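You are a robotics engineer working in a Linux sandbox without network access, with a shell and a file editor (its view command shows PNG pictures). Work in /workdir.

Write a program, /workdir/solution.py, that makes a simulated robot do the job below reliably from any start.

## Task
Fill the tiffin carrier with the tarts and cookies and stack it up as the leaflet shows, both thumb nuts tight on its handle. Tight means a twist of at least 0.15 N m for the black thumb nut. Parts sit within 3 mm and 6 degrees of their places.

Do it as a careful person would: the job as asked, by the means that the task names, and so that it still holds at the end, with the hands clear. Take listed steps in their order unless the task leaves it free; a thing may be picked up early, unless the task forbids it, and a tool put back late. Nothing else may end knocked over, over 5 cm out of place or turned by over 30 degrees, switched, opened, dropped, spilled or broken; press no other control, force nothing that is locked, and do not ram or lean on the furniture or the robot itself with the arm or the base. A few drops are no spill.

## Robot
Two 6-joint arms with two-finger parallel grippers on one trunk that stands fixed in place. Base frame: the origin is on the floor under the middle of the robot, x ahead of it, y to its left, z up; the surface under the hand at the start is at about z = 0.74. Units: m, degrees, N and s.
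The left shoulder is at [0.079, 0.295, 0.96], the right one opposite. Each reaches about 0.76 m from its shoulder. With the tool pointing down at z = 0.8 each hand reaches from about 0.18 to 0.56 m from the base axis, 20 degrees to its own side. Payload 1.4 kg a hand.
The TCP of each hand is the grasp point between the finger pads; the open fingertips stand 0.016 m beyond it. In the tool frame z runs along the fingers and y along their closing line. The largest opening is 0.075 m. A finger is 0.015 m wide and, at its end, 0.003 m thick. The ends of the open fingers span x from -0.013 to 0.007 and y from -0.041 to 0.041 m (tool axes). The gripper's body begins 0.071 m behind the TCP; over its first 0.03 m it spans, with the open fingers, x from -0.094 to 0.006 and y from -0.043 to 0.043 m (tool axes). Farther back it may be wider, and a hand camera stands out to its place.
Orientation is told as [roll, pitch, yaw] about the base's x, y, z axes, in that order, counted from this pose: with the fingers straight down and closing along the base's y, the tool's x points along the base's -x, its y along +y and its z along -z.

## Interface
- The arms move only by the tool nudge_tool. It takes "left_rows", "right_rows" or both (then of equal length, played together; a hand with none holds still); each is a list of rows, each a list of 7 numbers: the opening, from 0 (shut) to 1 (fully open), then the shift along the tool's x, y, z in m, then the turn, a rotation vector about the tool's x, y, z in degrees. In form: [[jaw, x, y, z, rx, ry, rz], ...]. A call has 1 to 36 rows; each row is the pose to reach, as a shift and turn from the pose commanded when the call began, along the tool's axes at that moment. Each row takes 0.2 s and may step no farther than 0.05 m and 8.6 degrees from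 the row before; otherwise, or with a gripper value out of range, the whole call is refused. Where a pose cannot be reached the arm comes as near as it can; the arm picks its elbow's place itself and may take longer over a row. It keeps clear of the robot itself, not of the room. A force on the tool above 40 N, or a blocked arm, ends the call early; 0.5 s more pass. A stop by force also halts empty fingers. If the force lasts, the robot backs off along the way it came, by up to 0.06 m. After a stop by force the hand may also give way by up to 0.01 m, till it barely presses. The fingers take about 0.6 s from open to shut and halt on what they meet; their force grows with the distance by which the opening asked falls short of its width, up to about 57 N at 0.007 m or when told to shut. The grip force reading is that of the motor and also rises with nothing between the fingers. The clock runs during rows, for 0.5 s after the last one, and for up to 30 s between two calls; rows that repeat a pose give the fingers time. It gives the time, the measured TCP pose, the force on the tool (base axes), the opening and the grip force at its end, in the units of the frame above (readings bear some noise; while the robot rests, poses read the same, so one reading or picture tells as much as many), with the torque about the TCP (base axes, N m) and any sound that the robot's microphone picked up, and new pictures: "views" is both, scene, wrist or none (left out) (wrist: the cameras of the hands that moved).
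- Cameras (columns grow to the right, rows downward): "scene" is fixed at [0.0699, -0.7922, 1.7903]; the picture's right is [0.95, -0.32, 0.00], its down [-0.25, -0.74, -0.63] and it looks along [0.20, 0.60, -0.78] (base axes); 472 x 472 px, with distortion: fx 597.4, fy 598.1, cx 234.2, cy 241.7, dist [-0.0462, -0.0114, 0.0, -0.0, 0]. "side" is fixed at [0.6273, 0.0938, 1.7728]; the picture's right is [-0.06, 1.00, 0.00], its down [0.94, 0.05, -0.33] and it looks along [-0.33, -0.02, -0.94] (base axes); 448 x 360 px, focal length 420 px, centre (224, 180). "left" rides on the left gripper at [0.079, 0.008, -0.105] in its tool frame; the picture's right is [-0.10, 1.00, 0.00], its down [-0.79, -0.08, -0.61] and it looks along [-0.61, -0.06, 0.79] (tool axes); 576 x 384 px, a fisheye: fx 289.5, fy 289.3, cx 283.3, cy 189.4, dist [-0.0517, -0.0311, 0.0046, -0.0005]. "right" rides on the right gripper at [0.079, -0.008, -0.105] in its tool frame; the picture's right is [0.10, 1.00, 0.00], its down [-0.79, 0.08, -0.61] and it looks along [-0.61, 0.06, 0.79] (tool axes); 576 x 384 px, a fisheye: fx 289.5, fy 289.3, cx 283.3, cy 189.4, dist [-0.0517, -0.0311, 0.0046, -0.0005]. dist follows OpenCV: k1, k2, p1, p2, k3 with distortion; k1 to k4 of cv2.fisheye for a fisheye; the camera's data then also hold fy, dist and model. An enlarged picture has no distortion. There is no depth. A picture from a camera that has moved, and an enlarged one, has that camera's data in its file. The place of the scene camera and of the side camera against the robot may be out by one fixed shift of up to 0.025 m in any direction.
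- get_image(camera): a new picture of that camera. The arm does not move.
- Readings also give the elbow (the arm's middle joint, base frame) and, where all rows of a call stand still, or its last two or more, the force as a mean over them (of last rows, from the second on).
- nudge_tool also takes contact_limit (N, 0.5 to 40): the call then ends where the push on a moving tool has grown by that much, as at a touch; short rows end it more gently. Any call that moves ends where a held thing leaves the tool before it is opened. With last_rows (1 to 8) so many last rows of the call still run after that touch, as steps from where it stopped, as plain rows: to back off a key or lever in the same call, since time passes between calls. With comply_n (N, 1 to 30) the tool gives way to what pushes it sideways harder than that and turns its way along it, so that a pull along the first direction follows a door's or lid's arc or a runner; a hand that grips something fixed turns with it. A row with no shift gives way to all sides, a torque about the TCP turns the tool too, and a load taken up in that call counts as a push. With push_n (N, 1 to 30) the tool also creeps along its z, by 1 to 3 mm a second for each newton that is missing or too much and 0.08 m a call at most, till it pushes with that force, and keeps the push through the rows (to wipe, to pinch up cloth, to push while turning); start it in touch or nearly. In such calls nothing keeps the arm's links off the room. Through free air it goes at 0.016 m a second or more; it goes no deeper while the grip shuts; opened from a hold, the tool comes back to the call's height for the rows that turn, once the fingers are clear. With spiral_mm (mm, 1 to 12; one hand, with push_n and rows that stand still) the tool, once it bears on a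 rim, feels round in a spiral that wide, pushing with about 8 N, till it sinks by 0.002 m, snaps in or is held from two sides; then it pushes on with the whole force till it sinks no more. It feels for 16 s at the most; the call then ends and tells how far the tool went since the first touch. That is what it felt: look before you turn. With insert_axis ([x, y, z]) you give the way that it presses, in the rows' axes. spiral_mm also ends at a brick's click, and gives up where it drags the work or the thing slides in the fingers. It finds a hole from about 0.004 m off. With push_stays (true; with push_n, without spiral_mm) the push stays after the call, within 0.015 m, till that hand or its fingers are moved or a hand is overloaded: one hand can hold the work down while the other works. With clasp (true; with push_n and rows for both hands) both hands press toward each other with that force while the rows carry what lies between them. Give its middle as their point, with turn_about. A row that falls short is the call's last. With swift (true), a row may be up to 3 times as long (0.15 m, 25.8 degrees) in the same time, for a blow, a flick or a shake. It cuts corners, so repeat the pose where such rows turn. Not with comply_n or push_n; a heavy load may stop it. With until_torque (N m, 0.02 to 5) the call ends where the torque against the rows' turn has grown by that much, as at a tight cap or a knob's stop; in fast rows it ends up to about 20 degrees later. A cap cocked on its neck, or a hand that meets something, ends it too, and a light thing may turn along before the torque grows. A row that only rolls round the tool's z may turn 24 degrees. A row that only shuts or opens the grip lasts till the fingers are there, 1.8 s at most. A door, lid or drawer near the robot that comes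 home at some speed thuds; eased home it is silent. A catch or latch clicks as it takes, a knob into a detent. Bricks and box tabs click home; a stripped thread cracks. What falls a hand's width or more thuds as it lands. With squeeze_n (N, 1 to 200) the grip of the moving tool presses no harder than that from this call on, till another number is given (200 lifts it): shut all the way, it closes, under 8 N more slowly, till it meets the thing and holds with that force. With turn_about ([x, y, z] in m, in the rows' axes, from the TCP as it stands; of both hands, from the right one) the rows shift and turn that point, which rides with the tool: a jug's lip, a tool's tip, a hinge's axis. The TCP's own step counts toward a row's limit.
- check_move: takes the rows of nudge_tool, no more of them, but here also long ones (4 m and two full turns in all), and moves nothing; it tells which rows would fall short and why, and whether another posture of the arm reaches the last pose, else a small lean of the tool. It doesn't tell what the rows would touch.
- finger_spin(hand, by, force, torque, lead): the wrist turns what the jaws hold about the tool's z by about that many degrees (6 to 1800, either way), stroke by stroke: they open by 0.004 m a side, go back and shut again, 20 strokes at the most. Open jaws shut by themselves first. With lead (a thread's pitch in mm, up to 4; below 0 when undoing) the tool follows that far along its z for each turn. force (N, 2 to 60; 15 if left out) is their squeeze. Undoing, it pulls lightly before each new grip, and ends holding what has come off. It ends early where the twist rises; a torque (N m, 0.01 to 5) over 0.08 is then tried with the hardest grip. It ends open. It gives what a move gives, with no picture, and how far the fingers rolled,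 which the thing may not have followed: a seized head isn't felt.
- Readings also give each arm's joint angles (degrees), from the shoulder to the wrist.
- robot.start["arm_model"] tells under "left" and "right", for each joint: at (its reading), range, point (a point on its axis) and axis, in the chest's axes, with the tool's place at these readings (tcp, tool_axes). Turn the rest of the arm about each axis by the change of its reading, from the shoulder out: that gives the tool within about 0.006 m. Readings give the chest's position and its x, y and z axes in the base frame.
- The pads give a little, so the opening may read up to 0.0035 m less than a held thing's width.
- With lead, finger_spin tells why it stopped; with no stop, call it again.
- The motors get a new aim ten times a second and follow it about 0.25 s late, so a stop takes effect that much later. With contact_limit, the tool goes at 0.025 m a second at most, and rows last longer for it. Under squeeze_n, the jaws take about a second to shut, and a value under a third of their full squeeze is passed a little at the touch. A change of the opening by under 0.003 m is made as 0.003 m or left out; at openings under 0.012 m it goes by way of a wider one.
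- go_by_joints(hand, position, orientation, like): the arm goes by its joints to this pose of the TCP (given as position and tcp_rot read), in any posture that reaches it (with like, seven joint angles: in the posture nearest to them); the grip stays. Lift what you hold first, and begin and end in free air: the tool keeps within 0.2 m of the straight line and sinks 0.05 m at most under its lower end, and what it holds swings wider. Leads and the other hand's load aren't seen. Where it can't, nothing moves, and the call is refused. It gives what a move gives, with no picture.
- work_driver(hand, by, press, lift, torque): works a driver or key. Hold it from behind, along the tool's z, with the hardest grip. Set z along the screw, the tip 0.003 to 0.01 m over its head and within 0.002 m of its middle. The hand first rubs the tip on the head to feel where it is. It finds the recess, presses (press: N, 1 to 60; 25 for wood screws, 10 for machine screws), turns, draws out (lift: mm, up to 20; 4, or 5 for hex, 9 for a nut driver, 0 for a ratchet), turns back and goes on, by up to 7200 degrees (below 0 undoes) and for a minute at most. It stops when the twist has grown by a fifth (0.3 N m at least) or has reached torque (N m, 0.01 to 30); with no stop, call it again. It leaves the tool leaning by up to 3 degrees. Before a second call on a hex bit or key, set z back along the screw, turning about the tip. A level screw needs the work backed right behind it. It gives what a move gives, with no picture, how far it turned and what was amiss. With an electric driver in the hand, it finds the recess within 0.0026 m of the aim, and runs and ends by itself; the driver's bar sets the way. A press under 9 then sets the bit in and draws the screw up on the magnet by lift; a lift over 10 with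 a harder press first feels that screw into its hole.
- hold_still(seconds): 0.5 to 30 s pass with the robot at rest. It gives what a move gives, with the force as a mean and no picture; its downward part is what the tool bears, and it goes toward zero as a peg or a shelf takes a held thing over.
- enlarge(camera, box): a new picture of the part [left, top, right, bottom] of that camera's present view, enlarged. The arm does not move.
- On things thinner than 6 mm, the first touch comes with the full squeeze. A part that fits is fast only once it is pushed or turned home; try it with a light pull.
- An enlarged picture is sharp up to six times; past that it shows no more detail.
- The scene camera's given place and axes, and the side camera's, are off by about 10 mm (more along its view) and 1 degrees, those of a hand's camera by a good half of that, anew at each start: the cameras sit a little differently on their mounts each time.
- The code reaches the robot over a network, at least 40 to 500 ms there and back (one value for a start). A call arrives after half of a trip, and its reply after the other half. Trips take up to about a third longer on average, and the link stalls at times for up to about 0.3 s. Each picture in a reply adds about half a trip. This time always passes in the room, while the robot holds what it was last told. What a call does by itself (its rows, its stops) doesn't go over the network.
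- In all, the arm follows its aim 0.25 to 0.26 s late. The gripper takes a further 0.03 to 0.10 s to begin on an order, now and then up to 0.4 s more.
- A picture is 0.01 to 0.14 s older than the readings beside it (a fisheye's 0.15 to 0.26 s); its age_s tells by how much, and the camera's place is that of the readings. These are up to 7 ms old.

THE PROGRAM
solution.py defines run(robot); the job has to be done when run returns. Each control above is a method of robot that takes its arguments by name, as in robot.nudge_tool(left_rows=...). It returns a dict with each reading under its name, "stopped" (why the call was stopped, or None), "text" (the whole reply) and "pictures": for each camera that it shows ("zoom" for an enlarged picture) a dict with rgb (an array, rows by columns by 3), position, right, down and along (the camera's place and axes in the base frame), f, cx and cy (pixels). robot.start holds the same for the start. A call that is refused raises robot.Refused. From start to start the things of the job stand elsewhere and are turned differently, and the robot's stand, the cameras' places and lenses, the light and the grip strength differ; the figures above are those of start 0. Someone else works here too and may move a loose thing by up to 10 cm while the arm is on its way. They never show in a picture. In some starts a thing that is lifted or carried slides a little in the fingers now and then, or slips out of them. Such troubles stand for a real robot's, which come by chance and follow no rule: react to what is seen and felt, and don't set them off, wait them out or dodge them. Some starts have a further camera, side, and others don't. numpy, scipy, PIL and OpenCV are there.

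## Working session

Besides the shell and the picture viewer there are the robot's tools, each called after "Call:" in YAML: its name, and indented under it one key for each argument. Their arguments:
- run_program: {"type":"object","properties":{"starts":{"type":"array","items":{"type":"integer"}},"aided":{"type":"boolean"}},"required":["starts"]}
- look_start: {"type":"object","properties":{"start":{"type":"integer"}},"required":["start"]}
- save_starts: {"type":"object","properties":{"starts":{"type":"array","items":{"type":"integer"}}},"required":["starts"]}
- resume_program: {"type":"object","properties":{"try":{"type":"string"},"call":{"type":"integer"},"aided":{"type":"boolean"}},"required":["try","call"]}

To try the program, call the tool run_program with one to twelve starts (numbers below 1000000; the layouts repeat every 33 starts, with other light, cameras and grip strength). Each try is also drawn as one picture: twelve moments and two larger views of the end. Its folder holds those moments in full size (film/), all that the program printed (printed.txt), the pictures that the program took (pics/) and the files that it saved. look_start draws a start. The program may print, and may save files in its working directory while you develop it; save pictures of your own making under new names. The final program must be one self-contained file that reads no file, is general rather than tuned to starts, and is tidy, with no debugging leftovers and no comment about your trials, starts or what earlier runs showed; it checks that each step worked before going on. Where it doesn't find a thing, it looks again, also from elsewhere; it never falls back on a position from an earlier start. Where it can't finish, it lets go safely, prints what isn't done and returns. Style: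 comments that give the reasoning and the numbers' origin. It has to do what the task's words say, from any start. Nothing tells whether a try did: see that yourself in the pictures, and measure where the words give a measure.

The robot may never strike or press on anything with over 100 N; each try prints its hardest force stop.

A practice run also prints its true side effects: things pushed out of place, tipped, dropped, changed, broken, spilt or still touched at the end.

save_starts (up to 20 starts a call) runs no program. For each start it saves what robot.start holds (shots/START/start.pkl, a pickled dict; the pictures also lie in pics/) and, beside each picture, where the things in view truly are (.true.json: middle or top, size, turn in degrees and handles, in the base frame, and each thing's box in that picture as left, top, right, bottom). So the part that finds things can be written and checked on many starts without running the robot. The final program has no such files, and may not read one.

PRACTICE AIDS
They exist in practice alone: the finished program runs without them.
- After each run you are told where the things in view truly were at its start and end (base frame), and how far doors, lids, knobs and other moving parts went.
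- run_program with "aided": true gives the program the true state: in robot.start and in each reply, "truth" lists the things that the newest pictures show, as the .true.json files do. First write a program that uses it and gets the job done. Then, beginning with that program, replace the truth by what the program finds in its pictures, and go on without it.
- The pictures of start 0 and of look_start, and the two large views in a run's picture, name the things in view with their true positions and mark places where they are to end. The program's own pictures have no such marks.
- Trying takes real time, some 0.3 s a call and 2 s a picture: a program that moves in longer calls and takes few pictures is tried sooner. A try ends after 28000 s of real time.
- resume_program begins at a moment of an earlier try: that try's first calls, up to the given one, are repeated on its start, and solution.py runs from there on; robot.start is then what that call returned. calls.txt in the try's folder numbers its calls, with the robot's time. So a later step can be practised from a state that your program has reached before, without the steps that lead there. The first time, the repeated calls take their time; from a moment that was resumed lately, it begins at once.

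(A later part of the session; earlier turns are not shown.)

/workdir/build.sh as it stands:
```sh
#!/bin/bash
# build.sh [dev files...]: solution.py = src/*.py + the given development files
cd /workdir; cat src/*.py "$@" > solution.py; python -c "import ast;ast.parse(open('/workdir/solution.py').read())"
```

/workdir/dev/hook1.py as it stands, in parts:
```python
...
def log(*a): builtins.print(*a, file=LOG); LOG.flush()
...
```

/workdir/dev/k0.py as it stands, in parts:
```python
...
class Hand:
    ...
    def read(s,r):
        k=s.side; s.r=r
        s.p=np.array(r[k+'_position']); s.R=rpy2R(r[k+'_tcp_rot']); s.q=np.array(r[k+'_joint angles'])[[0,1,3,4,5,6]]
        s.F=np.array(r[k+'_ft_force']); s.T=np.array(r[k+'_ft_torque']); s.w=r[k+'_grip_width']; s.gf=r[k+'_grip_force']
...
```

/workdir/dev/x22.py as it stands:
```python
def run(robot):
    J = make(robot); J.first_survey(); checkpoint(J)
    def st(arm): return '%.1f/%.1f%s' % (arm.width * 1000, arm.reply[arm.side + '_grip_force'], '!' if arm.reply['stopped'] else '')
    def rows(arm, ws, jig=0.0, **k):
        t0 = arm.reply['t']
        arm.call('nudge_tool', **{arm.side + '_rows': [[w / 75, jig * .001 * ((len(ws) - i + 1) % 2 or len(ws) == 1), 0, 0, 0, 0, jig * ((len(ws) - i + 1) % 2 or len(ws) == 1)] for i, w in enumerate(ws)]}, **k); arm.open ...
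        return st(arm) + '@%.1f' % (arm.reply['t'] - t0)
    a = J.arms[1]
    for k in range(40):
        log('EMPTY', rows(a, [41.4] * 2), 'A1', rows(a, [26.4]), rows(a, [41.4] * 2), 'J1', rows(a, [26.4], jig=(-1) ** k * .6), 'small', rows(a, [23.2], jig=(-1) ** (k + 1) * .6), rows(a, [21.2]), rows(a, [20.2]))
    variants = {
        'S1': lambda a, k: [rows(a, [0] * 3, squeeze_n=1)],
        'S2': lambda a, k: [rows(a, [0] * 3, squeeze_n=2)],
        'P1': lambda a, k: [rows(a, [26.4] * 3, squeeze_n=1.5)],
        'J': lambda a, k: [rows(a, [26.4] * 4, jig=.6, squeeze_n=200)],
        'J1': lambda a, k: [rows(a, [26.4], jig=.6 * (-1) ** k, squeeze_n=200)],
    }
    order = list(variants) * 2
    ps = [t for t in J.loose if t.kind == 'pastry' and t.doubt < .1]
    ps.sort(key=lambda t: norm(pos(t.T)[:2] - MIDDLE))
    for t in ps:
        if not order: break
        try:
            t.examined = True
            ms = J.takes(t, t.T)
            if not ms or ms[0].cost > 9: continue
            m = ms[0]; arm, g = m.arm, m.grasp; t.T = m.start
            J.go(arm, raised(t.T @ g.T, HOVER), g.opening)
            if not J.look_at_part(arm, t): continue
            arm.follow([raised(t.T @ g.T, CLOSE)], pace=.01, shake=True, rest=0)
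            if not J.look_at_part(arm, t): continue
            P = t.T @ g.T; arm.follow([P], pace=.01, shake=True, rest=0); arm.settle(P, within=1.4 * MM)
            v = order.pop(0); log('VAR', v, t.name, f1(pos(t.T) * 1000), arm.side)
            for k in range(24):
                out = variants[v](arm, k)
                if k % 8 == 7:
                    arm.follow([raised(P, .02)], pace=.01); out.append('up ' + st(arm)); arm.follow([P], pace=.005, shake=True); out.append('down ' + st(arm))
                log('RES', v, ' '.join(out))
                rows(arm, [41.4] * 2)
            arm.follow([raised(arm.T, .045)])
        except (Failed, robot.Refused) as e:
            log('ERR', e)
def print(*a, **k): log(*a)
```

Call:
run_program:
  starts: [9,13,15,16,29]

```text
start 9: the program ran to its end; ended at 1461 s after 863 calls; force stops 0; side effects: tiffin pineapple0 broken; tiffin cashew2 broken; picture: runs/041_start9/film.png
truly, at the start (base frame, m): tiffin carrier base middle [0.484, 0.088, 0.803], turned -92.0 degrees; green tiffin tier middle [0.286, 0.452, 0.755], turned -94.0 degrees; baked pineapple tart middle [0.272, 0.103, 0.751], turned 95.0 degrees; baked pineapple tart middle [0.306, -0.098, 0.759], turned 165.0 degrees; baked pineapple tart middle [0.262, -0.021, 0.751], turned 73.0 degrees; baked pineapple tart middle [0.679, -0.085, 0.751], turned -130.0 degrees; yellow tiffin tier middle [0.356, 0.251, 0.755], turned -5.0 degrees; chocolate tart middle [0.444, -0.068, 0.759], turned -83.0 degrees; chocolate tart middle [0.373, -0.145, 0.759], turned 175.0 degrees; chocolate tart middle [0.319, -0.017, 0.759], turned 85.0 degrees; chocolate tart middle [0.263, -0.169, 0.751], turned 26.0 degrees; pink tiffin tier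 middle [0.489, 0.401, 0.755], turned -180.0 degrees; cashew cookie middle [0.242, -0.098, 0.751], turned -51.0 degrees; cashew cookie middle [0.603, -0.13, 0.751], turned -169.0 degrees; cashew cookie middle [0.323, -0.262, 0.751], turned 37.0 degrees; cashew cookie middle [0.615, -0.063, 0.751], turned 124.0 degrees
truly, at the end (base frame, m): tiffin carrier base middle [0.484, 0.088, 0.803], turned -92.0 degrees; green tiffin tier middle [0.286, 0.452, 0.755], turned -94.0 degrees; baked pineapple tart middle [0.271, 0.103, 0.751], turned 95.0 degrees; baked pineapple tart middle [0.306, -0.098, 0.759], turned 165.0 degrees; baked pineapple tart middle [0.262, -0.02, 0.751], turned 73.0 degrees; baked pineapple tart middle [0.679, -0.085, 0.751], turned -129.0 degrees; yellow tiffin tier middle [0.356, 0.251, 0.755], turned -5.0 degrees; chocolate tart middle [0.444, -0.068, 0.759], turned -83.0 degrees; chocolate tart middle [0.319, -0.017, 0.759], turned 85.0 degrees; chocolate tart middle [0.263, -0.17, 0.751], turned 26.0 degrees; pink tiffin tier middle [0.489, 0.401, 0.755], turned -180.0 degrees; cashew cookie middle [0.241, -0.1, 0.751], turned -52.0 degrees; cashew cookie middle [0.624, -0.123, 0.751], turned -172.0 degrees; cashew cookie middle [0.627, -0.055, 0.751], turned 132.0 degrees; blue tiffin lid middle [0.539, 0.259, 0.754], turned 11.0 degrees; tiffin handle middle [0.38, 0.09, 0.769], turned -80.0 degrees

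start 13: the program ran to its end; ended at 1564 s after 927 calls; force stops 0; side effects: tiffin pineapple1 broken; tiffin chocolate0 broken; tiffin chocolate1 broken; tiffin chocolate3 broken; tiffin cashew0 broken; tiffin cashew2 broken; picture: runs/041_start13/film.png
truly, at the start (base frame, m): tiffin carrier base middle [0.505, 0.099, 0.803], turned -78.0 degrees; green tiffin tier middle [0.325, 0.398, 0.755], turned -94.0 degrees; baked pineapple tart middle [0.343, -0.261, 0.751], turned -52.0 degrees; baked pineapple tart middle [0.324, -0.048, 0.759], turned 45.0 degrees; baked pineapple tart middle [0.484, -0.107, 0.759], turned 141.0 degrees; baked pineapple tart middle [0.377, 0.043, 0.751], turned -74.0 degrees; yellow tiffin tier middle [0.337, 0.236, 0.755], turned -3.0 degrees; chocolate tart middle [0.593, -0.069, 0.751], turned 65.0 degrees; chocolate tart middle [0.334, -0.165, 0.759], turned 99.0 degrees; chocolate tart middle [0.617, -0.003, 0.751], turned -48.0 degrees; chocolate tart middle [0.614, 0.094, 0.751], turned -170.0 degrees; pink tiffin tier middle [0.509, 0.425, 0.755], turned -6.0 degrees; cashew cookie middle [0.251, -0.081, 0.751], turned 133.0 degrees; cashew cookie middle [0.458, -0.043, 0.759], turned -81.0 degrees; cashew cookie middle [0.267, -0.206, 0.751], turned -83.0 degrees; cashew cookie middle [0.601, -0.126, 0.751], turned 2.0 degrees
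truly, at the end (base frame, m): tiffin carrier base middle [0.505, 0.099, 0.803], turned -78.0 degrees; green tiffin tier middle [0.325, 0.398, 0.755], turned -94.0 degrees; baked pineapple tart middle [0.343, -0.261, 0.751], turned -52.0 degrees; baked pineapple tart middle [0.325, -0.049, 0.759], turned 46.0 degrees; baked pineapple tart middle [0.423, -0.101, 0.759], turned 134.0 degrees; baked pineapple tart middle [0.379, 0.043, 0.751], turned -74.0 degrees; yellow tiffin tier middle [0.337, 0.236, 0.755], turned -3.0 degrees; chocolate tart middle [0.597, -0.069, 0.751], turned 63.0 degrees; chocolate tart middle [0.335, -0.166, 0.759], turned 99.0 degrees; chocolate tart middle [0.617, -0.004, 0.751], turned -48.0 degrees; chocolate tart middle [0.614, 0.094, 0.751], turned -170.0 degrees; pink tiffin tier middle [0.509, 0.425, 0.755], turned -6.0 degrees; cashew cookie middle [0.251, -0.082, 0.751], turned 133.0 degrees; cashew cookie middle [0.462, -0.043, 0.759], turned -82.0 degrees; cashew cookie middle [0.27, -0.21, 0.751], turned -76.0 degrees; cashew cookie middle [0.605, -0.125, 0.751], turned 0.0 degrees

start 15: the program ran to its end; ended at 1348 s after 863 calls; force stops 0; side effects: tiffin pineapple1 broken; tiffin chocolate2 broken; tiffin cashew0 broken; tiffin cashew3 broken; picture: runs/041_start15/film.png
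truly, at the start (base frame, m): tiffin carrier base middle [0.503, 0.059, 0.803], turned -92.0 degrees; green tiffin tier middle [0.321, 0.389, 0.755], turned -112.0 degrees; baked pineapple tart middle [0.608, -0.004, 0.751], turned 67.0 degrees; baked pineapple tart middle [0.346, -0.333, 0.751], turned 142.0 degrees; baked pineapple tart middle [0.52, -0.222, 0.759], turned -43.0 degrees; baked pineapple tart middle [0.633, -0.16, 0.751], turned -148.0 degrees; yellow tiffin tier middle [0.346, 0.209, 0.755], turned 1.0 degrees; chocolate tart middle [0.627, -0.246, 0.751], turned 128.0 degrees; chocolate tart middle [0.263, -0.176, 0.751], turned -159.0 degrees; chocolate tart middle [0.622, -0.084, 0.751], turned 137.0 degrees; chocolate tart middle [0.259, 0.018, 0.751], turned -96.0 degrees; pink tiffin tier middle [0.498, 0.354, 0.755], turned 2.0 degrees; cashew cookie middle [0.31, 0.016, 0.751], turned 21.0 degrees; cashew cookie middle [0.438, -0.219, 0.759], turned 9.0 degrees; cashew cookie middle [0.385, -0.122, 0.759], turned 118.0 degrees; cashew cookie middle [0.564, -0.094, 0.751], turned -171.0 degrees
truly, at the end (base frame, m): tiffin carrier base middle [0.503, 0.059, 0.803], turned -92.0 degrees; green tiffin tier middle [0.321, 0.389, 0.755], turned -112.0 degrees; baked pineapple tart middle [0.61, -0.006, 0.751], turned 66.0 degrees; baked pineapple tart middle [0.346, -0.333, 0.751], turned 143.0 degrees; baked pineapple tart middle [0.52, -0.222, 0.759], turned -43.0 degrees; baked pineapple tart middle [0.634, -0.16, 0.751], turned -147.0 degrees; yellow tiffin tier middle [0.346, 0.209, 0.755], turned 1.0 degrees; chocolate tart middle [0.629, -0.245, 0.751], turned 128.0 degrees; chocolate tart middle [0.264, -0.177, 0.751], turned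 -159.0 degrees; chocolate tart middle [0.623, -0.084, 0.751], turned 135.0 degrees; chocolate tart middle [0.258, 0.018, 0.751], turned -97.0 degrees; pink tiffin tier middle [0.498, 0.354, 0.755], turned 2.0 degrees; cashew cookie middle [0.31, 0.017, 0.751], turned 22.0 degrees; cashew cookie middle [0.438, -0.219, 0.759], turned 9.0 degrees; cashew cookie middle [0.385, -0.122, 0.759], turned 118.0 degrees; cashew cookie middle [0.567, -0.092, 0.751], turned -170.0 degrees

start 16: the program ran to its end; ended at 1652 s after 927 calls; force stops 0; side effects: tiffin pineapple1 broken; tiffin pineapple2 broken; tiffin chocolate2 broken; tiffin cashew0 broken; tiffin cashew2 broken; picture: runs/041_start16/film.png
truly, at the start (base frame, m): tiffin carrier base middle [0.456, 0.142, 0.803], turned 21.0 degrees; green tiffin tier middle [0.318, 0.468, 0.755], turned -82.0 degrees; baked pineapple tart middle [0.273, -0.045, 0.759], turned -50.0 degrees; baked pineapple tart middle [0.22, -0.111, 0.751], turned 121.0 degrees; baked pineapple tart middle [0.477, -0.064, 0.759], turned -80.0 degrees; baked pineapple tart middle [0.219, 0.167, 0.751], turned -28.0 degrees; yellow tiffin tier middle [0.271, 0.303, 0.755], turned -4.0 degrees; chocolate tart middle [0.256, 0.094, 0.751], turned -105.0 degrees; chocolate tart middle [0.23, -0.194, 0.751], turned -63.0 degrees; chocolate tart middle [0.406, -0.048, 0.759], turned -91.0 degrees; chocolate tart middle [0.363, -0.132, 0.759], turned 99.0 degrees; pink tiffin tier middle [0.496, 0.483, 0.755], turned -52.0 degrees; cashew cookie middle [0.46, -0.009, 0.759], turned 101.0 degrees; cashew cookie middle [0.346, -0.195, 0.751], turned 118.0 degrees; cashew cookie middle [0.21, 0.032, 0.751], turned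 89.0 degrees; cashew cookie middle [0.342, 0.007, 0.759], turned 167.0 degrees
truly, at the end (base frame, m): tiffin carrier base middle [0.456, 0.142, 0.803], turned 21.0 degrees; green tiffin tier middle [0.318, 0.468, 0.755], turned -82.0 degrees; baked pineapple tart middle [0.273, -0.045, 0.759], turned -50.0 degrees; baked pineapple tart middle [0.22, -0.111, 0.751], turned 120.0 degrees; baked pineapple tart middle [0.479, -0.064, 0.759], turned -76.0 degrees; baked pineapple tart middle [0.216, 0.168, 0.751], turned -28.0 degrees; yellow tiffin tier middle [0.271, 0.303, 0.755], turned -4.0 degrees; chocolate tart middle [0.257, 0.097, 0.751], turned -104.0 degrees; chocolate tart middle [0.232, -0.196, 0.751], turned -65.0 degrees; chocolate tart middle [0.409, -0.047, 0.759], turned -90.0 degrees; chocolate tart middle [0.364, -0.131, 0.759], turned 98.0 degrees; pink tiffin tier middle [0.496, 0.483, 0.755], turned -52.0 degrees; cashew cookie middle [0.461, -0.009, 0.759], turned 95.0 degrees; cashew cookie middle [0.343, -0.197, 0.751], turned 118.0 degrees; cashew cookie middle [0.217, 0.036, 0.751], turned 90.0 degrees; cashew cookie middle [0.342, 0.007, 0.759], turned 167.0 degrees

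start 29: the program ran to its end; ended at 1181 s after 738 calls; force stops 0; side effects: tiffin pineapple1 broken; tiffin chocolate1 broken; tiffin chocolate2 broken; tiffin cashew3 broken; picture: runs/041_start29/film.png
truly, at the start (base frame, m): tiffin carrier base middle [0.443, 0.006, 0.803], turned 9.0 degrees; green tiffin tier middle [0.26, 0.335, 0.755], turned -131.0 degrees; baked pineapple tart middle [0.278, -0.048, 0.751], turned -53.0 degrees; baked pineapple tart middle [0.589, -0.173, 0.751], turned -79.0 degrees; baked pineapple tart middle [0.303, -0.409, 0.751], turned 168.0 degrees; baked pineapple tart middle [0.194, -0.092, 0.751], turned -151.0 degrees; yellow tiffin tier middle [0.28, 0.169, 0.755], turned 0.0 degrees; chocolate tart middle [0.409, -0.194, 0.759], turned 90.0 degrees; chocolate tart middle [0.35, -0.118, 0.759], turned 81.0 degrees; chocolate tart middle [0.213, -0.177, 0.751], turned 151.0 degrees; chocolate tart middle [0.472, -0.13, 0.759], turned -161.0 degrees; pink tiffin tier middle [0.445, 0.299, 0.755], turned -1.0 degrees; cashew cookie middle [0.358, -0.256, 0.759], turned -107.0 degrees; cashew cookie middle [0.538, -0.23, 0.751], turned 48.0 degrees; cashew cookie middle [0.451, -0.256, 0.759], turned 3.0 degrees; cashew cookie middle [0.359, -0.361, 0.751], turned 119.0 degrees
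truly, at the end (base frame, m): tiffin carrier base middle [0.443, 0.006, 0.803], turned 9.0 degrees; green tiffin tier middle [0.26, 0.335, 0.755], turned -131.0 degrees; baked pineapple tart middle [0.277, -0.046, 0.751], turned -54.0 degrees; baked pineapple tart middle [0.591, -0.173, 0.751], turned -75.0 degrees; baked pineapple tart middle [0.301, -0.408, 0.751], turned 169.0 degrees; baked pineapple tart middle [0.194, -0.092, 0.751], turned -151.0 degrees; yellow tiffin tier middle [0.28, 0.169, 0.755], turned 0.0 degrees; chocolate tart middle [0.409, -0.194, 0.759], turned 90.0 degrees; chocolate tart middle [0.348, -0.118, 0.759], turned 83.0 degrees; chocolate tart middle [0.213, -0.177, 0.751], turned 148.0 degrees; chocolate tart middle [0.472, -0.13, 0.759], turned -161.0 degrees; pink tiffin tier middle [0.445, 0.299, 0.755], turned -1.0 degrees; cashew cookie middle [0.358, -0.256, 0.759], turned -107.0 degrees; cashew cookie middle [0.538, -0.228, 0.751], turned 47.0 degrees; cashew cookie middle [0.451, -0.256, 0.759], turned 3.0 degrees; cashew cookie middle [0.357, -0.36, 0.751], turned 121.0 degrees
```

```bash
cd /workdir; cat > /tmp/an.py <<'EOF'
import glob,re,collections,sys
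D=collections.defaultdict(list)
for f in sorted(glob.glob('runs/%s_*/log.txt'%sys.argv[1])):
    cur=None
    for l in open(f):
        if l.startswith('VAR'): cur=[f.split('/')[1][9:], l.split()[2][:4], []]; D[l.split()[1]].append(cur)
        elif l.startswith('RES'): cur[2].append(l.split()[2:])
for v,rows in D.items():
    print('==',v)
    for s,name,rs in rows:
        print('%3s %s'%(s,name),' '.join(r[0].split('/')[0]+('!' if '!' in r[0] else '')+('z' if float(r[0].split('/')[1].split('@')[0].strip('!'))<.4 else '') for r in rs))
EOF
python /tmp/an.py 041; grep -h EMPTY runs/041_start9/log.txt | head -12
```

```text
== S1
 13 pine 28.1 28.3 28.3z 25.9 28.1 28.3 28.3z 28.3 28.6z 24.0 28.1 28.3 28.3 28.6 28.6 25.2 28.3 28.3 28.6 24.0 28.3 28.3 28.3 28.6
 13 choc 25.2 28.3 28.3z 28.3 28.3z 25.0 28.3 25.7 26.9 28.1 28.3 28.3 28.3 24.2 28.3 22.6 25.2 25.2 21.1 23.5 21.1 23.5 23.8 22.3
 15 cash 28.2z 27.3 24.2 23.9 25.7 25.1 24.2 28.2 23.9 28.2 24.2 27.3 22.6 26.0 25.1 25.4 25.4z 23.2 25.4 25.4 23.2 25.4 21.4 22.0
 15 choc 25.7 27.0 28.2 28.2 25.7 25.4 23.9 25.4 26.7 27.0 25.7 27.0 25.4 23.2 25.7 27.0 25.7 27.0 25.4 27.0 25.4 26.7 25.4 25.1
 16 cash 28.2 28.2 28.5 26.0 28.2 28.2 28.5 28.5 24.5 25.7 24.5 28.5 24.5 28.5 28.5z 24.2 25.4 21.7 23.9 19.2 23.6z 22.9 22.3 23.6
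 16 cash 26.7 27.0 26.7 28.8 27.0 29.1 29.5 28.5 26.7 27.0 23.2 22.9 21.7 21.4 23.2 23.2 22.9 23.2 21.7 22.9 21.7 22.9 23.2 23.6
 29 choc 28.0 25.6 24.0 25.6 24.0 28.0 28.4 22.8 18.0 18.0 20.8 20.0 18.0 17.6 20.0 19.6 20.0 18.4 20.0 18.4 20.0 18.4 20.0 20.0
 29 cash 25.6 24.4 26.8 23.2 26.4 26.4z 26.4 22.4 26.4 25.6 25.6 26.0 25.2 25.2 22.4 25.6 25.6 26.0 25.2 26.4 21.2 22.0 22.0 25.2
  9 choc 28.1 23.5 25.1 24.0 28.1 25.7 25.1 26.5 25.1 24.0 23.8 27.0 25.4 25.1 26.5 26.7 25.4 24.6 25.1 24.6 25.1 24.8 27.0 26.5
  9 choc 27.0 28.1 28.4 28.4 28.6z 24.0 28.1 28.1 28.4 28.6 24.0 28.1 25.7 24.0 28.1 25.7 27.0 28.1 28.4 28.4 28.6 28.6 27.0 28.1
== S2
 13 cash 27.1 24.7 27.1 26.6 26.9 25.4 25.2 25.0 25.4 26.9 25.4 25.2 25.0 25.4 25.2 25.0 25.4 25.2 25.0 25.4 26.9 25.4 26.9 25.4
 13 choc 25.0 24.7 27.1 24.7 25.4 25.2 24.7 25.4 26.9 25.4 25.2 25.0 25.4 26.9 24.7 25.2 26.9 27.1 26.6 25.2 26.6 26.9 25.7 26.9
 15 choc 24.8 25.4 25.1 24.8 24.8 27.0 26.7 25.4 26.7 25.4 25.1 26.7 25.4 25.1 26.7 25.4 26.7 27.0 26.7 25.4 26.7 27.0 26.7 25.4
 15 pine 25.4 25.1 25.1 24.8 25.4 25.1 24.8 25.4 27.0 27.0 26.7 27.0 24.8 27.0 26.7 27.0 26.4 27.0 25.4 27.0 24.8 27.0 24.8 25.4
 16 choc 27.0 22.9 22.0 25.4 25.7 21.7 24.2 22.9 22.9 22.6 22.6 22.6 21.7 22.6 22.6 22.6 24.2 21.4 21.7 24.2 21.7 24.2 22.9 21.4
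 16 cash 27.0 24.8 25.4 27.0 25.7 27.0 25.7 27.0 25.7 27.0 25.7 27.0 25.7 27.0 25.7 27.0 25.7 27.0 26.7 27.0 25.7 27.0 26.7 27.0
 29 pine 24.8 25.2 25.2 24.8 25.6 25.2 24.8 24.8 25.2 25.2 24.8 25.2 25.2 24.8 24.8 25.2 26.8 24.8 27.2 26.4 25.2 24.8 24.8 25.2
 29 pine 26.4 25.2 24.8 24.8 25.2 25.2 24.8 27.2 26.8 25.2 25.2 26.8 27.2 26.4 25.2 26.8 25.2 24.8 24.8 27.2 24.8 27.2 24.8 26.4
  9 pine 25.1 24.8 25.4 25.1 24.8 25.4 27.0 25.4 25.1 26.7 25.4 25.1 24.8 25.4 25.1 26.7 27.0 25.7 27.0 24.8 25.4 27.0 27.3 24.8
  9 cash 25.1 24.8 25.4 26.7 27.0 24.6 27.0 26.5 25.1 24.8 26.2 25.9 26.2 24.8 26.2 24.8 25.4 10.8!z 0.0 0.0 0.0z 0.0 0.0 0.0
== P1
 13 pine 19.2! 25.9z 25.0z 25.0z 25.0z 25.9z 25.0z 25.9z 25.0z 25.9z 25.0z 25.9z 25.0z 25.0z 25.9z 25.0z 25.0z 25.0z 25.0z 25.9z 25.9z 25.0z 25.0z 25.9z
 13 choc 26.6!z 25.7z 25.7z 26.6z 26.4z 25.4z 25.4z 26.4z 26.6z 26.6z 25.7z 25.7z 25.7z 25.7z 26.4z 25.4z 25.4z 25.4z 25.4z 26.4z 25.4z 25.4z 26.4z 25.4z
 15 cash 26.4!z 25.4 25.7 25.7 25.7 25.7z 25.7 25.7z 26.0z 27.0z 27.0z 26.0z 27.0z 26.0z 26.0z 26.0z 25.1 25.1z 26.0z 25.1 26.4z 25.1 25.4z 25.4z
 15 choc 27.0 25.4! 26.4! 25.1! 25.7! 27.0 27.0! 27.0! 25.4! 25.7! 25.4! 27.0 25.4! 25.1! 25.7! 25.4! 26.7 25.4! 25.1! 27.0! 25.4! 25.1! 25.7! 25.4!
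 16 pine 27.0 24.8! 27.3 26.4! 27.0z 26.0z 25.1 25.1 25.4 25.4z 25.4 26.4z 26.4z 26.4z 26.4z 26.4z 25.4 25.7z 25.7z 26.7z 25.7z 25.7z 26.7z 25.7z
 16 pine 19.2! 25.7z 25.7z 26.7z 25.7z 25.7z 25.7z 26.7z 26.7z 25.7z 25.7z 25.7z 25.7z 25.7z 25.7z 26.7z 25.7z 25.7z 25.7z 25.7z 25.7z 25.7z 25.7z 26.7z
 29 pine 25.6! 25.2! 26.4!z 25.6z 25.6 25.6 25.6 25.6z 25.6z 25.6z 25.6 26.0z 26.0 24.8 26.0z 26.0z 25.2z 25.2 26.0z 26.0z 26.0z 25.2z 26.4z 25.2
  9 pine 28.1 26.2! 27.0! 24.6! 25.4! 26.7! 25.4! 27.3! 25.9z 25.9z 27.0z 27.0z 25.9z 27.0z 25.1 25.1z 26.2z 26.2z 26.2z 25.1z 25.4z 25.4z 25.4 25.4z
  9 cash 25.4! 26.7! 25.4! 26.7 25.4! 27.8 27.0 26.7! 25.4! 24.8! 25.4! 25.1! 27.0!z 26.2!z 25.1z 25.1z 25.1z 25.1z 26.2z 26.2z 25.4z 25.4z 25.4z 25.4z
== J
 13 cash 26.4! 26.6 26.2!z 26.2z 26.2z 26.2z 26.2z 26.2z 26.2z 26.2z 26.2z 26.2z 26.2z 26.2z 26.2z 26.2z 26.2z 26.2z 26.2z 26.2z 26.2z 26.2z 26.2z 26.2z
 13 cash 26.4! 26.6 25.2! 26.4! 26.6 25.2! 26.4! 26.9 25.4! 26.9 25.4! 26.9 25.7! 25.2! 26.4! 26.6 25.0! 26.4! 26.6 25.0! 26.4! 26.6 24.7! 25.9!
 15 pine 26.7 25.7! 25.7! 25.7! 26.0! 26.4! 26.7 25.7! 25.7! 25.7! 26.0! 26.4! 26.7 26.0! 26.4! 26.7 25.7! 26.0! 26.4! 26.7 26.0! 26.4! 26.7 26.4!
 15 pine 26.7 25.7! 25.7! 25.4! 26.7 25.4! 25.1! 26.4! 26.0! 26.0z 26.0z 26.0z 26.0z 26.0z 26.0z 26.0z 26.0z 26.0z 26.0z 26.0z 26.0z 26.0z 26.0z 26.0z
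 16 choc 25.7! 25.7! 26.0! 26.4! 26.7 25.7! 25.7! 25.7! 26.0! 26.4! 26.7 25.7! 26.0! 26.0! 26.4! 26.7 26.0! 26.4! 26.7 26.0! 26.4! 26.7 25.7! 26.0!
 16 pine 26.4! 26.7 25.7! 26.0! 26.4! 26.7 26.0! 26.4! 26.7 25.4! 26.0! 26.4! 26.7 25.7! 25.4! 25.4! 26.7 26.0! 26.4! 26.7 26.0! 26.4! 26.7 25.7!
 29 choc 26.4 24.8! 26.4! 26.8 25.6! 25.2! 26.4! 23.6! 26.8z 26.8z 26.8z 26.8z 26.8z 26.8z 26.8z 26.8z 26.8z 26.8z 26.8z 26.8z 26.8z 26.8z 26.8z 26.8z
  9 cash 26.2! 25.7! 25.1! 25.1! 25.1 26.2! 25.7 25.1 26.2! 25.4! 25.4! 25.4 25.4! 25.4 25.1 26.5 25.7! 25.1 26.5! 25.7! 25.7! 25.7! 25.1! 25.7!
  9 pine 25.1! 26.5! 25.7! 25.4! 24.8! 26.2! 24.6! 25.4! 25.7! 25.1! 26.5! 25.4! 25.9! 25.1! 26.2! 25.4! 25.7! 24.8! 25.9! 25.1! 26.5! 25.4! 25.4! 25.7!
== J1
 13 choc 26.4! 24.2! 26.6z 26.6z 26.6z 26.6z 26.6z 26.6z 26.6z 26.6z 26.6z 26.6z 26.6z 26.6z 26.6z 26.6z 26.6z 26.6z 26.6z 26.6z 26.6z 26.6z 26.6z 26.6z
 13 cash 26.6 25.2! 26.4! 26.9 25.4! 26.6 25.0! 26.4! 26.4! 26.2!z 26.2z 26.2z 26.2z 26.2z 26.2z 26.2z 26.2 26.4z 26.4 26.4 26.4 26.4z 26.4 26.4z
 15 choc 26.7! 25.7! 26.0! 26.4! 26.0!z 26.0z 26.0z 26.0z 26.0z 26.0z 26.0z 26.0z 26.0z 26.0z 26.0z 26.0z 26.0z 26.0z 26.0z 26.0z 26.0z 26.0z 26.0z 26.0z
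 16 choc 25.7! 25.4 26.7 25.7 25.1! 26.7 25.4! 26.0! 26.4! 25.1! 26.4! 26.7 25.7! 25.4! 25.1! 26.7 25.4! 26.7 25.7! 25.7 25.4! 25.7! 26.0! 26.4
 16 choc 25.4! 25.4! 25.7! 26.0! 26.4! 26.7 26.0! 26.4! 26.7 25.4! 25.7! 26.0! 26.4! 25.1! 26.4! 25.1! 26.4! 25.4! 26.0! 26.4! 26.7 25.7! 26.0! 26.4!
 29 cash 25.6! 25.2! 26.4! 26.8 25.2! 26.8 25.6! 25.6! 25.6! 24.8! 25.6! 25.6! 26.8! 26.4! 26.4 24.8! 26.4 26.4 25.2! 26.8 26.0 26.4! 26.4 24.8!
  9 cash 25.4! 25.4! 25.7! 25.4! 25.1! 25.1! 26.2 26.5 25.4! 25.1! 25.4! 26.2z 26.2z 26.2z 26.5z 26.5z 26.5z 26.5z 26.5z 26.5z 26.5z 26.5z 26.5z 26.5z
EMPTY 41.0/0.0@28.7 A1 25.9/0.0@1.1 41.0/0.0@1.3 J1 25.9/0.0@1.3 small 23.0/0.1@1.4 23.0/0.0@0.9 20.0/0.1@1.4
EMPTY 41.0/0.1@1.2 A1 25.9/0.0@1.1 41.0/0.1@1.3 J1 25.9/0.1@1.4 small 23.0/0.0@1.4 23.0/0.1@0.9 20.0/0.1@1.3
EMPTY 41.0/0.1@1.3 A1 25.9/0.1@1.1 41.0/0.1@1.2 J1 25.9/0.0@0.9 small 23.0/0.0@1.4 23.0/0.2@0.8 20.0/0.1@0.9
EMPTY 41.0/0.1@1.3 A1 25.9/0.1@1.1 41.0/0.1@1.3 J1 25.9/0.1@1.5 small 23.0/0.1@1.4 23.0/0.1@0.8 20.0/0.0@1.4
EMPTY 41.0/0.1@1.2 A1 25.9/0.0@1.1 41.0/0.0@1.3 J1 25.9/0.1@1.4 small 23.0/0.0@1.3 23.0/0.2@0.9 20.0/0.2@1.4
EMPTY 41.0/0.0@1.2 A1 25.9/0.0@1.1 41.0/0.1@1.3 J1 25.9/0.1@1.4 small 23.0/0.2@1.3 23.0/0.0@0.9 20.0/0.2@1.4
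EMPTY 41.0/0.0@1.3 A1 25.9/0.1@1.0 41.0/0.0@1.3 J1 25.9/0.0@0.9 small 23.0/0.0@1.4 23.0/0.1@0.9 20.0/0.2@0.8
EMPTY 41.0/0.1@1.3 A1 25.9/0.0@1.1 41.0/0.2@1.2 J1 25.9/0.0@0.9 small 23.0/0.2@0.9 23.0/0.1@0.9 20.0/0.1@0.8
EMPTY 41.0/0.0@1.3 A1 25.9/0.0@1.0 41.0/0.1@1.3 J1 25.9/0.1@1.4 small 23.0/0.0@1.4 23.0/0.0@0.8 20.0/0.1@0.9
EMPTY 41.0/0.0@1.3 A1 25.9/0.1@1.0 41.0/0.0@1.3 J1 25.9/0.0@0.9 small 23.0/0.1@1.4 23.0/0.1@0.8 20.0/0.0@0.9
EMPTY 41.0/0.1@1.3 A1 25.9/0.1@1.0 41.0/0.2@1.3 J1 25.9/0.0@0.9 small 23.0/0.2@1.4 23.0/0.1@0.8 20.0/0.0@1.4
EMPTY 41.0/0.0@1.3 A1 25.9/0.1@1.0 41.0/0.0@1.3 J1 25.9/0.0@1.4 small 23.0/0.0@1.4 23.0/0.0@0.8 20.0/0.1@0.9
```

```bash
cd /workdir && for s in 13 16; do for v in S2 S1; do echo $s $v; grep -h "RES $v" runs/041_start$s/log.txt | cut -d' ' -f3- | tr '\n' ' ' | sed 's/ up / up:/g; s/ down / dn:/g' | cut -c1-900; echo; done; done; grep -h "grip 0.0" runs/035_*/log.txt | awk '$5>18 && $5<31 && $7<10 {printf "%s/%s ", $5, $7}'
```

```text
13 S2
27.1/1.6@2.3 24.7/3.5@2.1 27.1/1.4@2.1 26.6/2.1@2.1 26.9/1.3@2.0 25.4/3.4@2.3 25.2/3.1@2.1 25.0/3.3@2.1 up:25.0/3.3 dn:25.0/3.6 25.4/3.3@2.1 26.9/1.5@2.0 25.4/2.6@2.1 25.2/3.4@2.1 25.0/3.7@2.1 25.4/3.2@2.0 25.2/3.9@2.1 25.0/3.7@2.1 up:25.0/3.4 dn:25.0/3.9 25.4/3.7@2.2 25.2/3.5@2.1 25.0/3.1@2.1 25.4/3.0@2.0 26.9/1.8@2.1 25.4/2.9@2.1 26.9/1.9@2.1 25.4/2.9@2.1 up:25.4/2.7 dn:25.4/2.5 25.0/3.7@2.1 24.7/4.0@2.1 27.1/1.7@2.1 24.7/3.2@2.1 25.4/2.7@2.1 25.2/3.0@2.1 24.7/3.1@2.1 25.4/2.8@2.1 up:25.4/3.0 dn:25.4/2.9 26.9/1.7@2.0 25.4/2.8@2.1 25.2/3.2@2.1 25.0/3.4@2.0 25.4/2.3@2.1 26.9/2.0@2.1 24.7/3.9@2.1 25.2/3.0@2.1 up:25.4/3.1 dn:25.4/3.4 26.9/1.7@2.3 27.1/1.6@2.3 26.6/2.0@2.2 25.2/3.8@2.1 26.6/1.7@1.9 26.9/1.7@2.1 25.7/2.3@1.9 26.9/1.6@2.1 up:26.9/1.6 dn:26.9/1.9 

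13 S1
28.1/0.4@2.0 28.3/0.6@2.1 28.3/0.3@2.0 25.9/2.1@2.1 28.1/0.9@2.1 28.3/0.9@2.0 28.3/0.3@2.1 28.3/0.4@2.1 up:28.3/0.7 dn:28.3/0.6 28.6/0.2@2.1 24.0/5.1@2.6 28.1/0.7@2.1 28.3/1.2@2.1 28.3/0.4@2.1 28.6/0.5@2.1 28.6/0.4@2.1 25.2/3.1@2.6 up:25.2/2.7 dn:25.2/2.9 28.3/0.8@2.1 28.3/0.4@2.1 28.6/0.8@2.1 24.0/4.3@2.6 28.3/0.9@2.1 28.3/0.9@2.1 28.3/0.5@2.1 28.6/1.1@2.1 up:28.6/0.5 dn:24.7/3.5 25.2/2.8@2.6 28.3/0.6@2.1 28.3/0.2@2.1 28.3/0.5@2.1 28.3/0.3@2.1 25.0/3.3@2.5 28.3/0.8@2.1 25.7/2.9@2.2 up:25.7/2.4 dn:25.7/3.0 26.9/1.1@2.1 28.1/1.6@2.0 28.3/1.0@2.1 28.3/0.5@2.1 28.3/0.4@2.0 24.2/4.8@2.7 28.3/1.3@2.1 22.6/14.6@2.9 up:20.9/5.7 dn:20.9/6.0 25.2/0.9@2.3 25.2/0.8@2.3 21.1/5.1@2.9 23.5/2.0@2.4 21.1/4.7@2.9 23.5/1.9@2.3 23.8/1.9@2.5 22.3/3.3@2.3 up:22.3/3.3 dn:22.3/3.3 

16 S2
27.0/1.0@2.2 22.9/13.2@2.8 22.0/5.5@2.9 25.4/1.2@2.4 25.7/1.1@2.4 21.7/3.0@2.9 24.2/2.1@2.7 22.9/2.9@2.4 up:22.9/2.9 dn:22.9/3.3 22.9/3.2@2.4 22.6/2.9@2.4 22.6/3.2@2.4 22.6/3.3@2.4 21.7/4.7@2.8 22.6/3.9@2.4 22.6/3.7@2.3 22.6/4.2@2.4 up:22.6/3.4 dn:22.6/3.8 24.2/1.8@2.2 21.4/5.6@2.9 21.7/5.3@2.9 24.2/1.7@2.6 21.7/5.1@2.9 24.2/2.4@2.4 22.9/3.5@2.4 21.4/5.7@3.0 up:20.5/5.9 dn:20.5/5.1 27.0/1.4@2.4 24.8/3.4@2.1 25.4/2.5@2.1 27.0/1.6@2.2 25.7/2.8@2.4 27.0/1.6@2.2 25.7/2.7@2.0 27.0/1.9@2.2 up:27.0/1.3 dn:27.0/1.4 25.7/2.4@2.2 27.0/1.9@2.4 25.7/2.9@1.9 27.0/1.5@2.2 25.7/2.7@2.0 27.0/2.1@2.3 25.7/2.7@2.2 27.0/1.4@2.2 up:27.0/1.6 dn:27.0/1.8 25.7/2.3@2.2 27.0/1.5@2.5 26.7/2.0@2.2 27.0/1.5@2.4 25.7/2.6@2.2 27.0/2.1@2.2 26.7/2.5@2.0 27.0/1.9@2.1 up:27.0/1.5 dn:27.0/1.4 

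16 S1
28.2/0.6@2.2 28.2/1.3@2.2 28.5/0.5@2.2 26.0/2.5@2.2 28.2/0.4@2.2 28.2/1.4@2.1 28.5/1.1@2.2 28.5/0.7@2.2 up:28.5/0.5 dn:28.5/0.1 24.5/5.0@2.7 25.7/2.7@2.2 24.5/4.2@2.7 28.5/0.4@2.2 24.5/4.3@2.7 28.5/0.6@2.2 28.5/0.1@2.2 24.2/15.1@2.7 up:21.4/5.2 dn:21.4/5.2 25.4/0.4@2.3 21.7/5.6@2.9 23.9/1.9@2.4 19.2/13.7@3.0 23.6/0.3@2.4 22.9/1.2@2.5 22.3/1.5@2.6 23.6/0.4@2.4 up:23.6/0.8 dn:23.6/1.0 26.7/1.4@2.1 27.0/1.2@2.4 26.7/1.7@2.0 28.8/0.8@2.2 27.0/1.1@2.2 29.1/0.9@2.1 29.5/1.2@2.2 28.5/0.6@2.2 up:28.5/0.5 dn:28.5/0.6 26.7/1.3@2.4 27.0/1.0@2.3 23.2/1.9@2.8 22.9/3.2@2.3 21.7/4.7@2.9 21.4/15.1@2.9 23.2/1.7@2.6 23.2/1.4@2.6 up:23.2/1.4 dn:23.2/1.1 22.9/2.7@2.6 23.2/1.3@2.6 21.7/2.3@2.3 22.9/0.9@2.6 21.7/3.1@2.3 22.9/1.5@2.6 23.2/1.5@2.6 23.6/0.7@2.6 up:23.6/0.8 dn:23.6/1.0 

23.8/4.6 25.6/2.3 24.4/4.2 25.9/2.3 27.7/0.9 28.1/1.1 27.9/1.1 28.1/1.3 28.4/0.5 25.8/2.5 25.3/2.8 23.2/6.0 24.4/4.7 26.2/1.5 28.3/0.9 27.2/1.2 25.5/1.2 23.7/5.2 27.9/0.9 28.1/0.8 28.4/0.8 28.1/0.2 28.4/0.5 27.4/1.4 24.1/4.2 21.2/2.1 27.7/0.8 28.1/0.7 28.1/0.3 25.6/2.4 28.4/0.5 28.1/1.1 24.5/4.4 26.6/1.4 28.0/1.3 26.4/1.7 28.1/0.9 23.9/4.7 28.1/1.3 28.3/0.4 27.2/1.8 25.6/1.7 27.4/1.1 28.3/0.5 28.5/0.6 23.9/4.6 25.5/2.6 28.1/1.1 25.3/3.0 24.9/3.4 23.9/5.1 
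```

```bash
cd /workdir && python - <<'EOF'
s=open('dev/x22.py').read()
a=s.index("    a = J.arms[1]"); b=s.index("    ps = [")
s=s[:a]+'''    variants = {
        'S2': lambda a, k: [rows(a, [0] * 3, squeeze_n=2)],
        'S2.5': lambda a, k: [rows(a, [0] * 3, squeeze_n=2.5)],
        'S3': lambda a, k: [rows(a, [0] * 3, squeeze_n=3)],
        'S1.6': lambda a, k: [rows(a, [0] * 3, squeeze_n=1.6)],
        'P28': lambda a, k: [rows(a, [28.3] * 3, squeeze_n=200)],
    }
    order = list(variants) * 2
'''+s[b:]
s=s.replace('range(24)','range(42)').replace("k % 8 == 7","k % 14 == 6")
s=s.replace("                rows(arm, [41.4] * 2)\n","                w = arm.width; rows(arm, [41.4 - 3 * (k % 3)] * 2)\n                if w < .0226: break\n")
open('dev/x22.py','w').write(s)
EOF
./build.sh dev/hook0.py dev/hook1.py dev/x22.py
```

```text
(no output)
```

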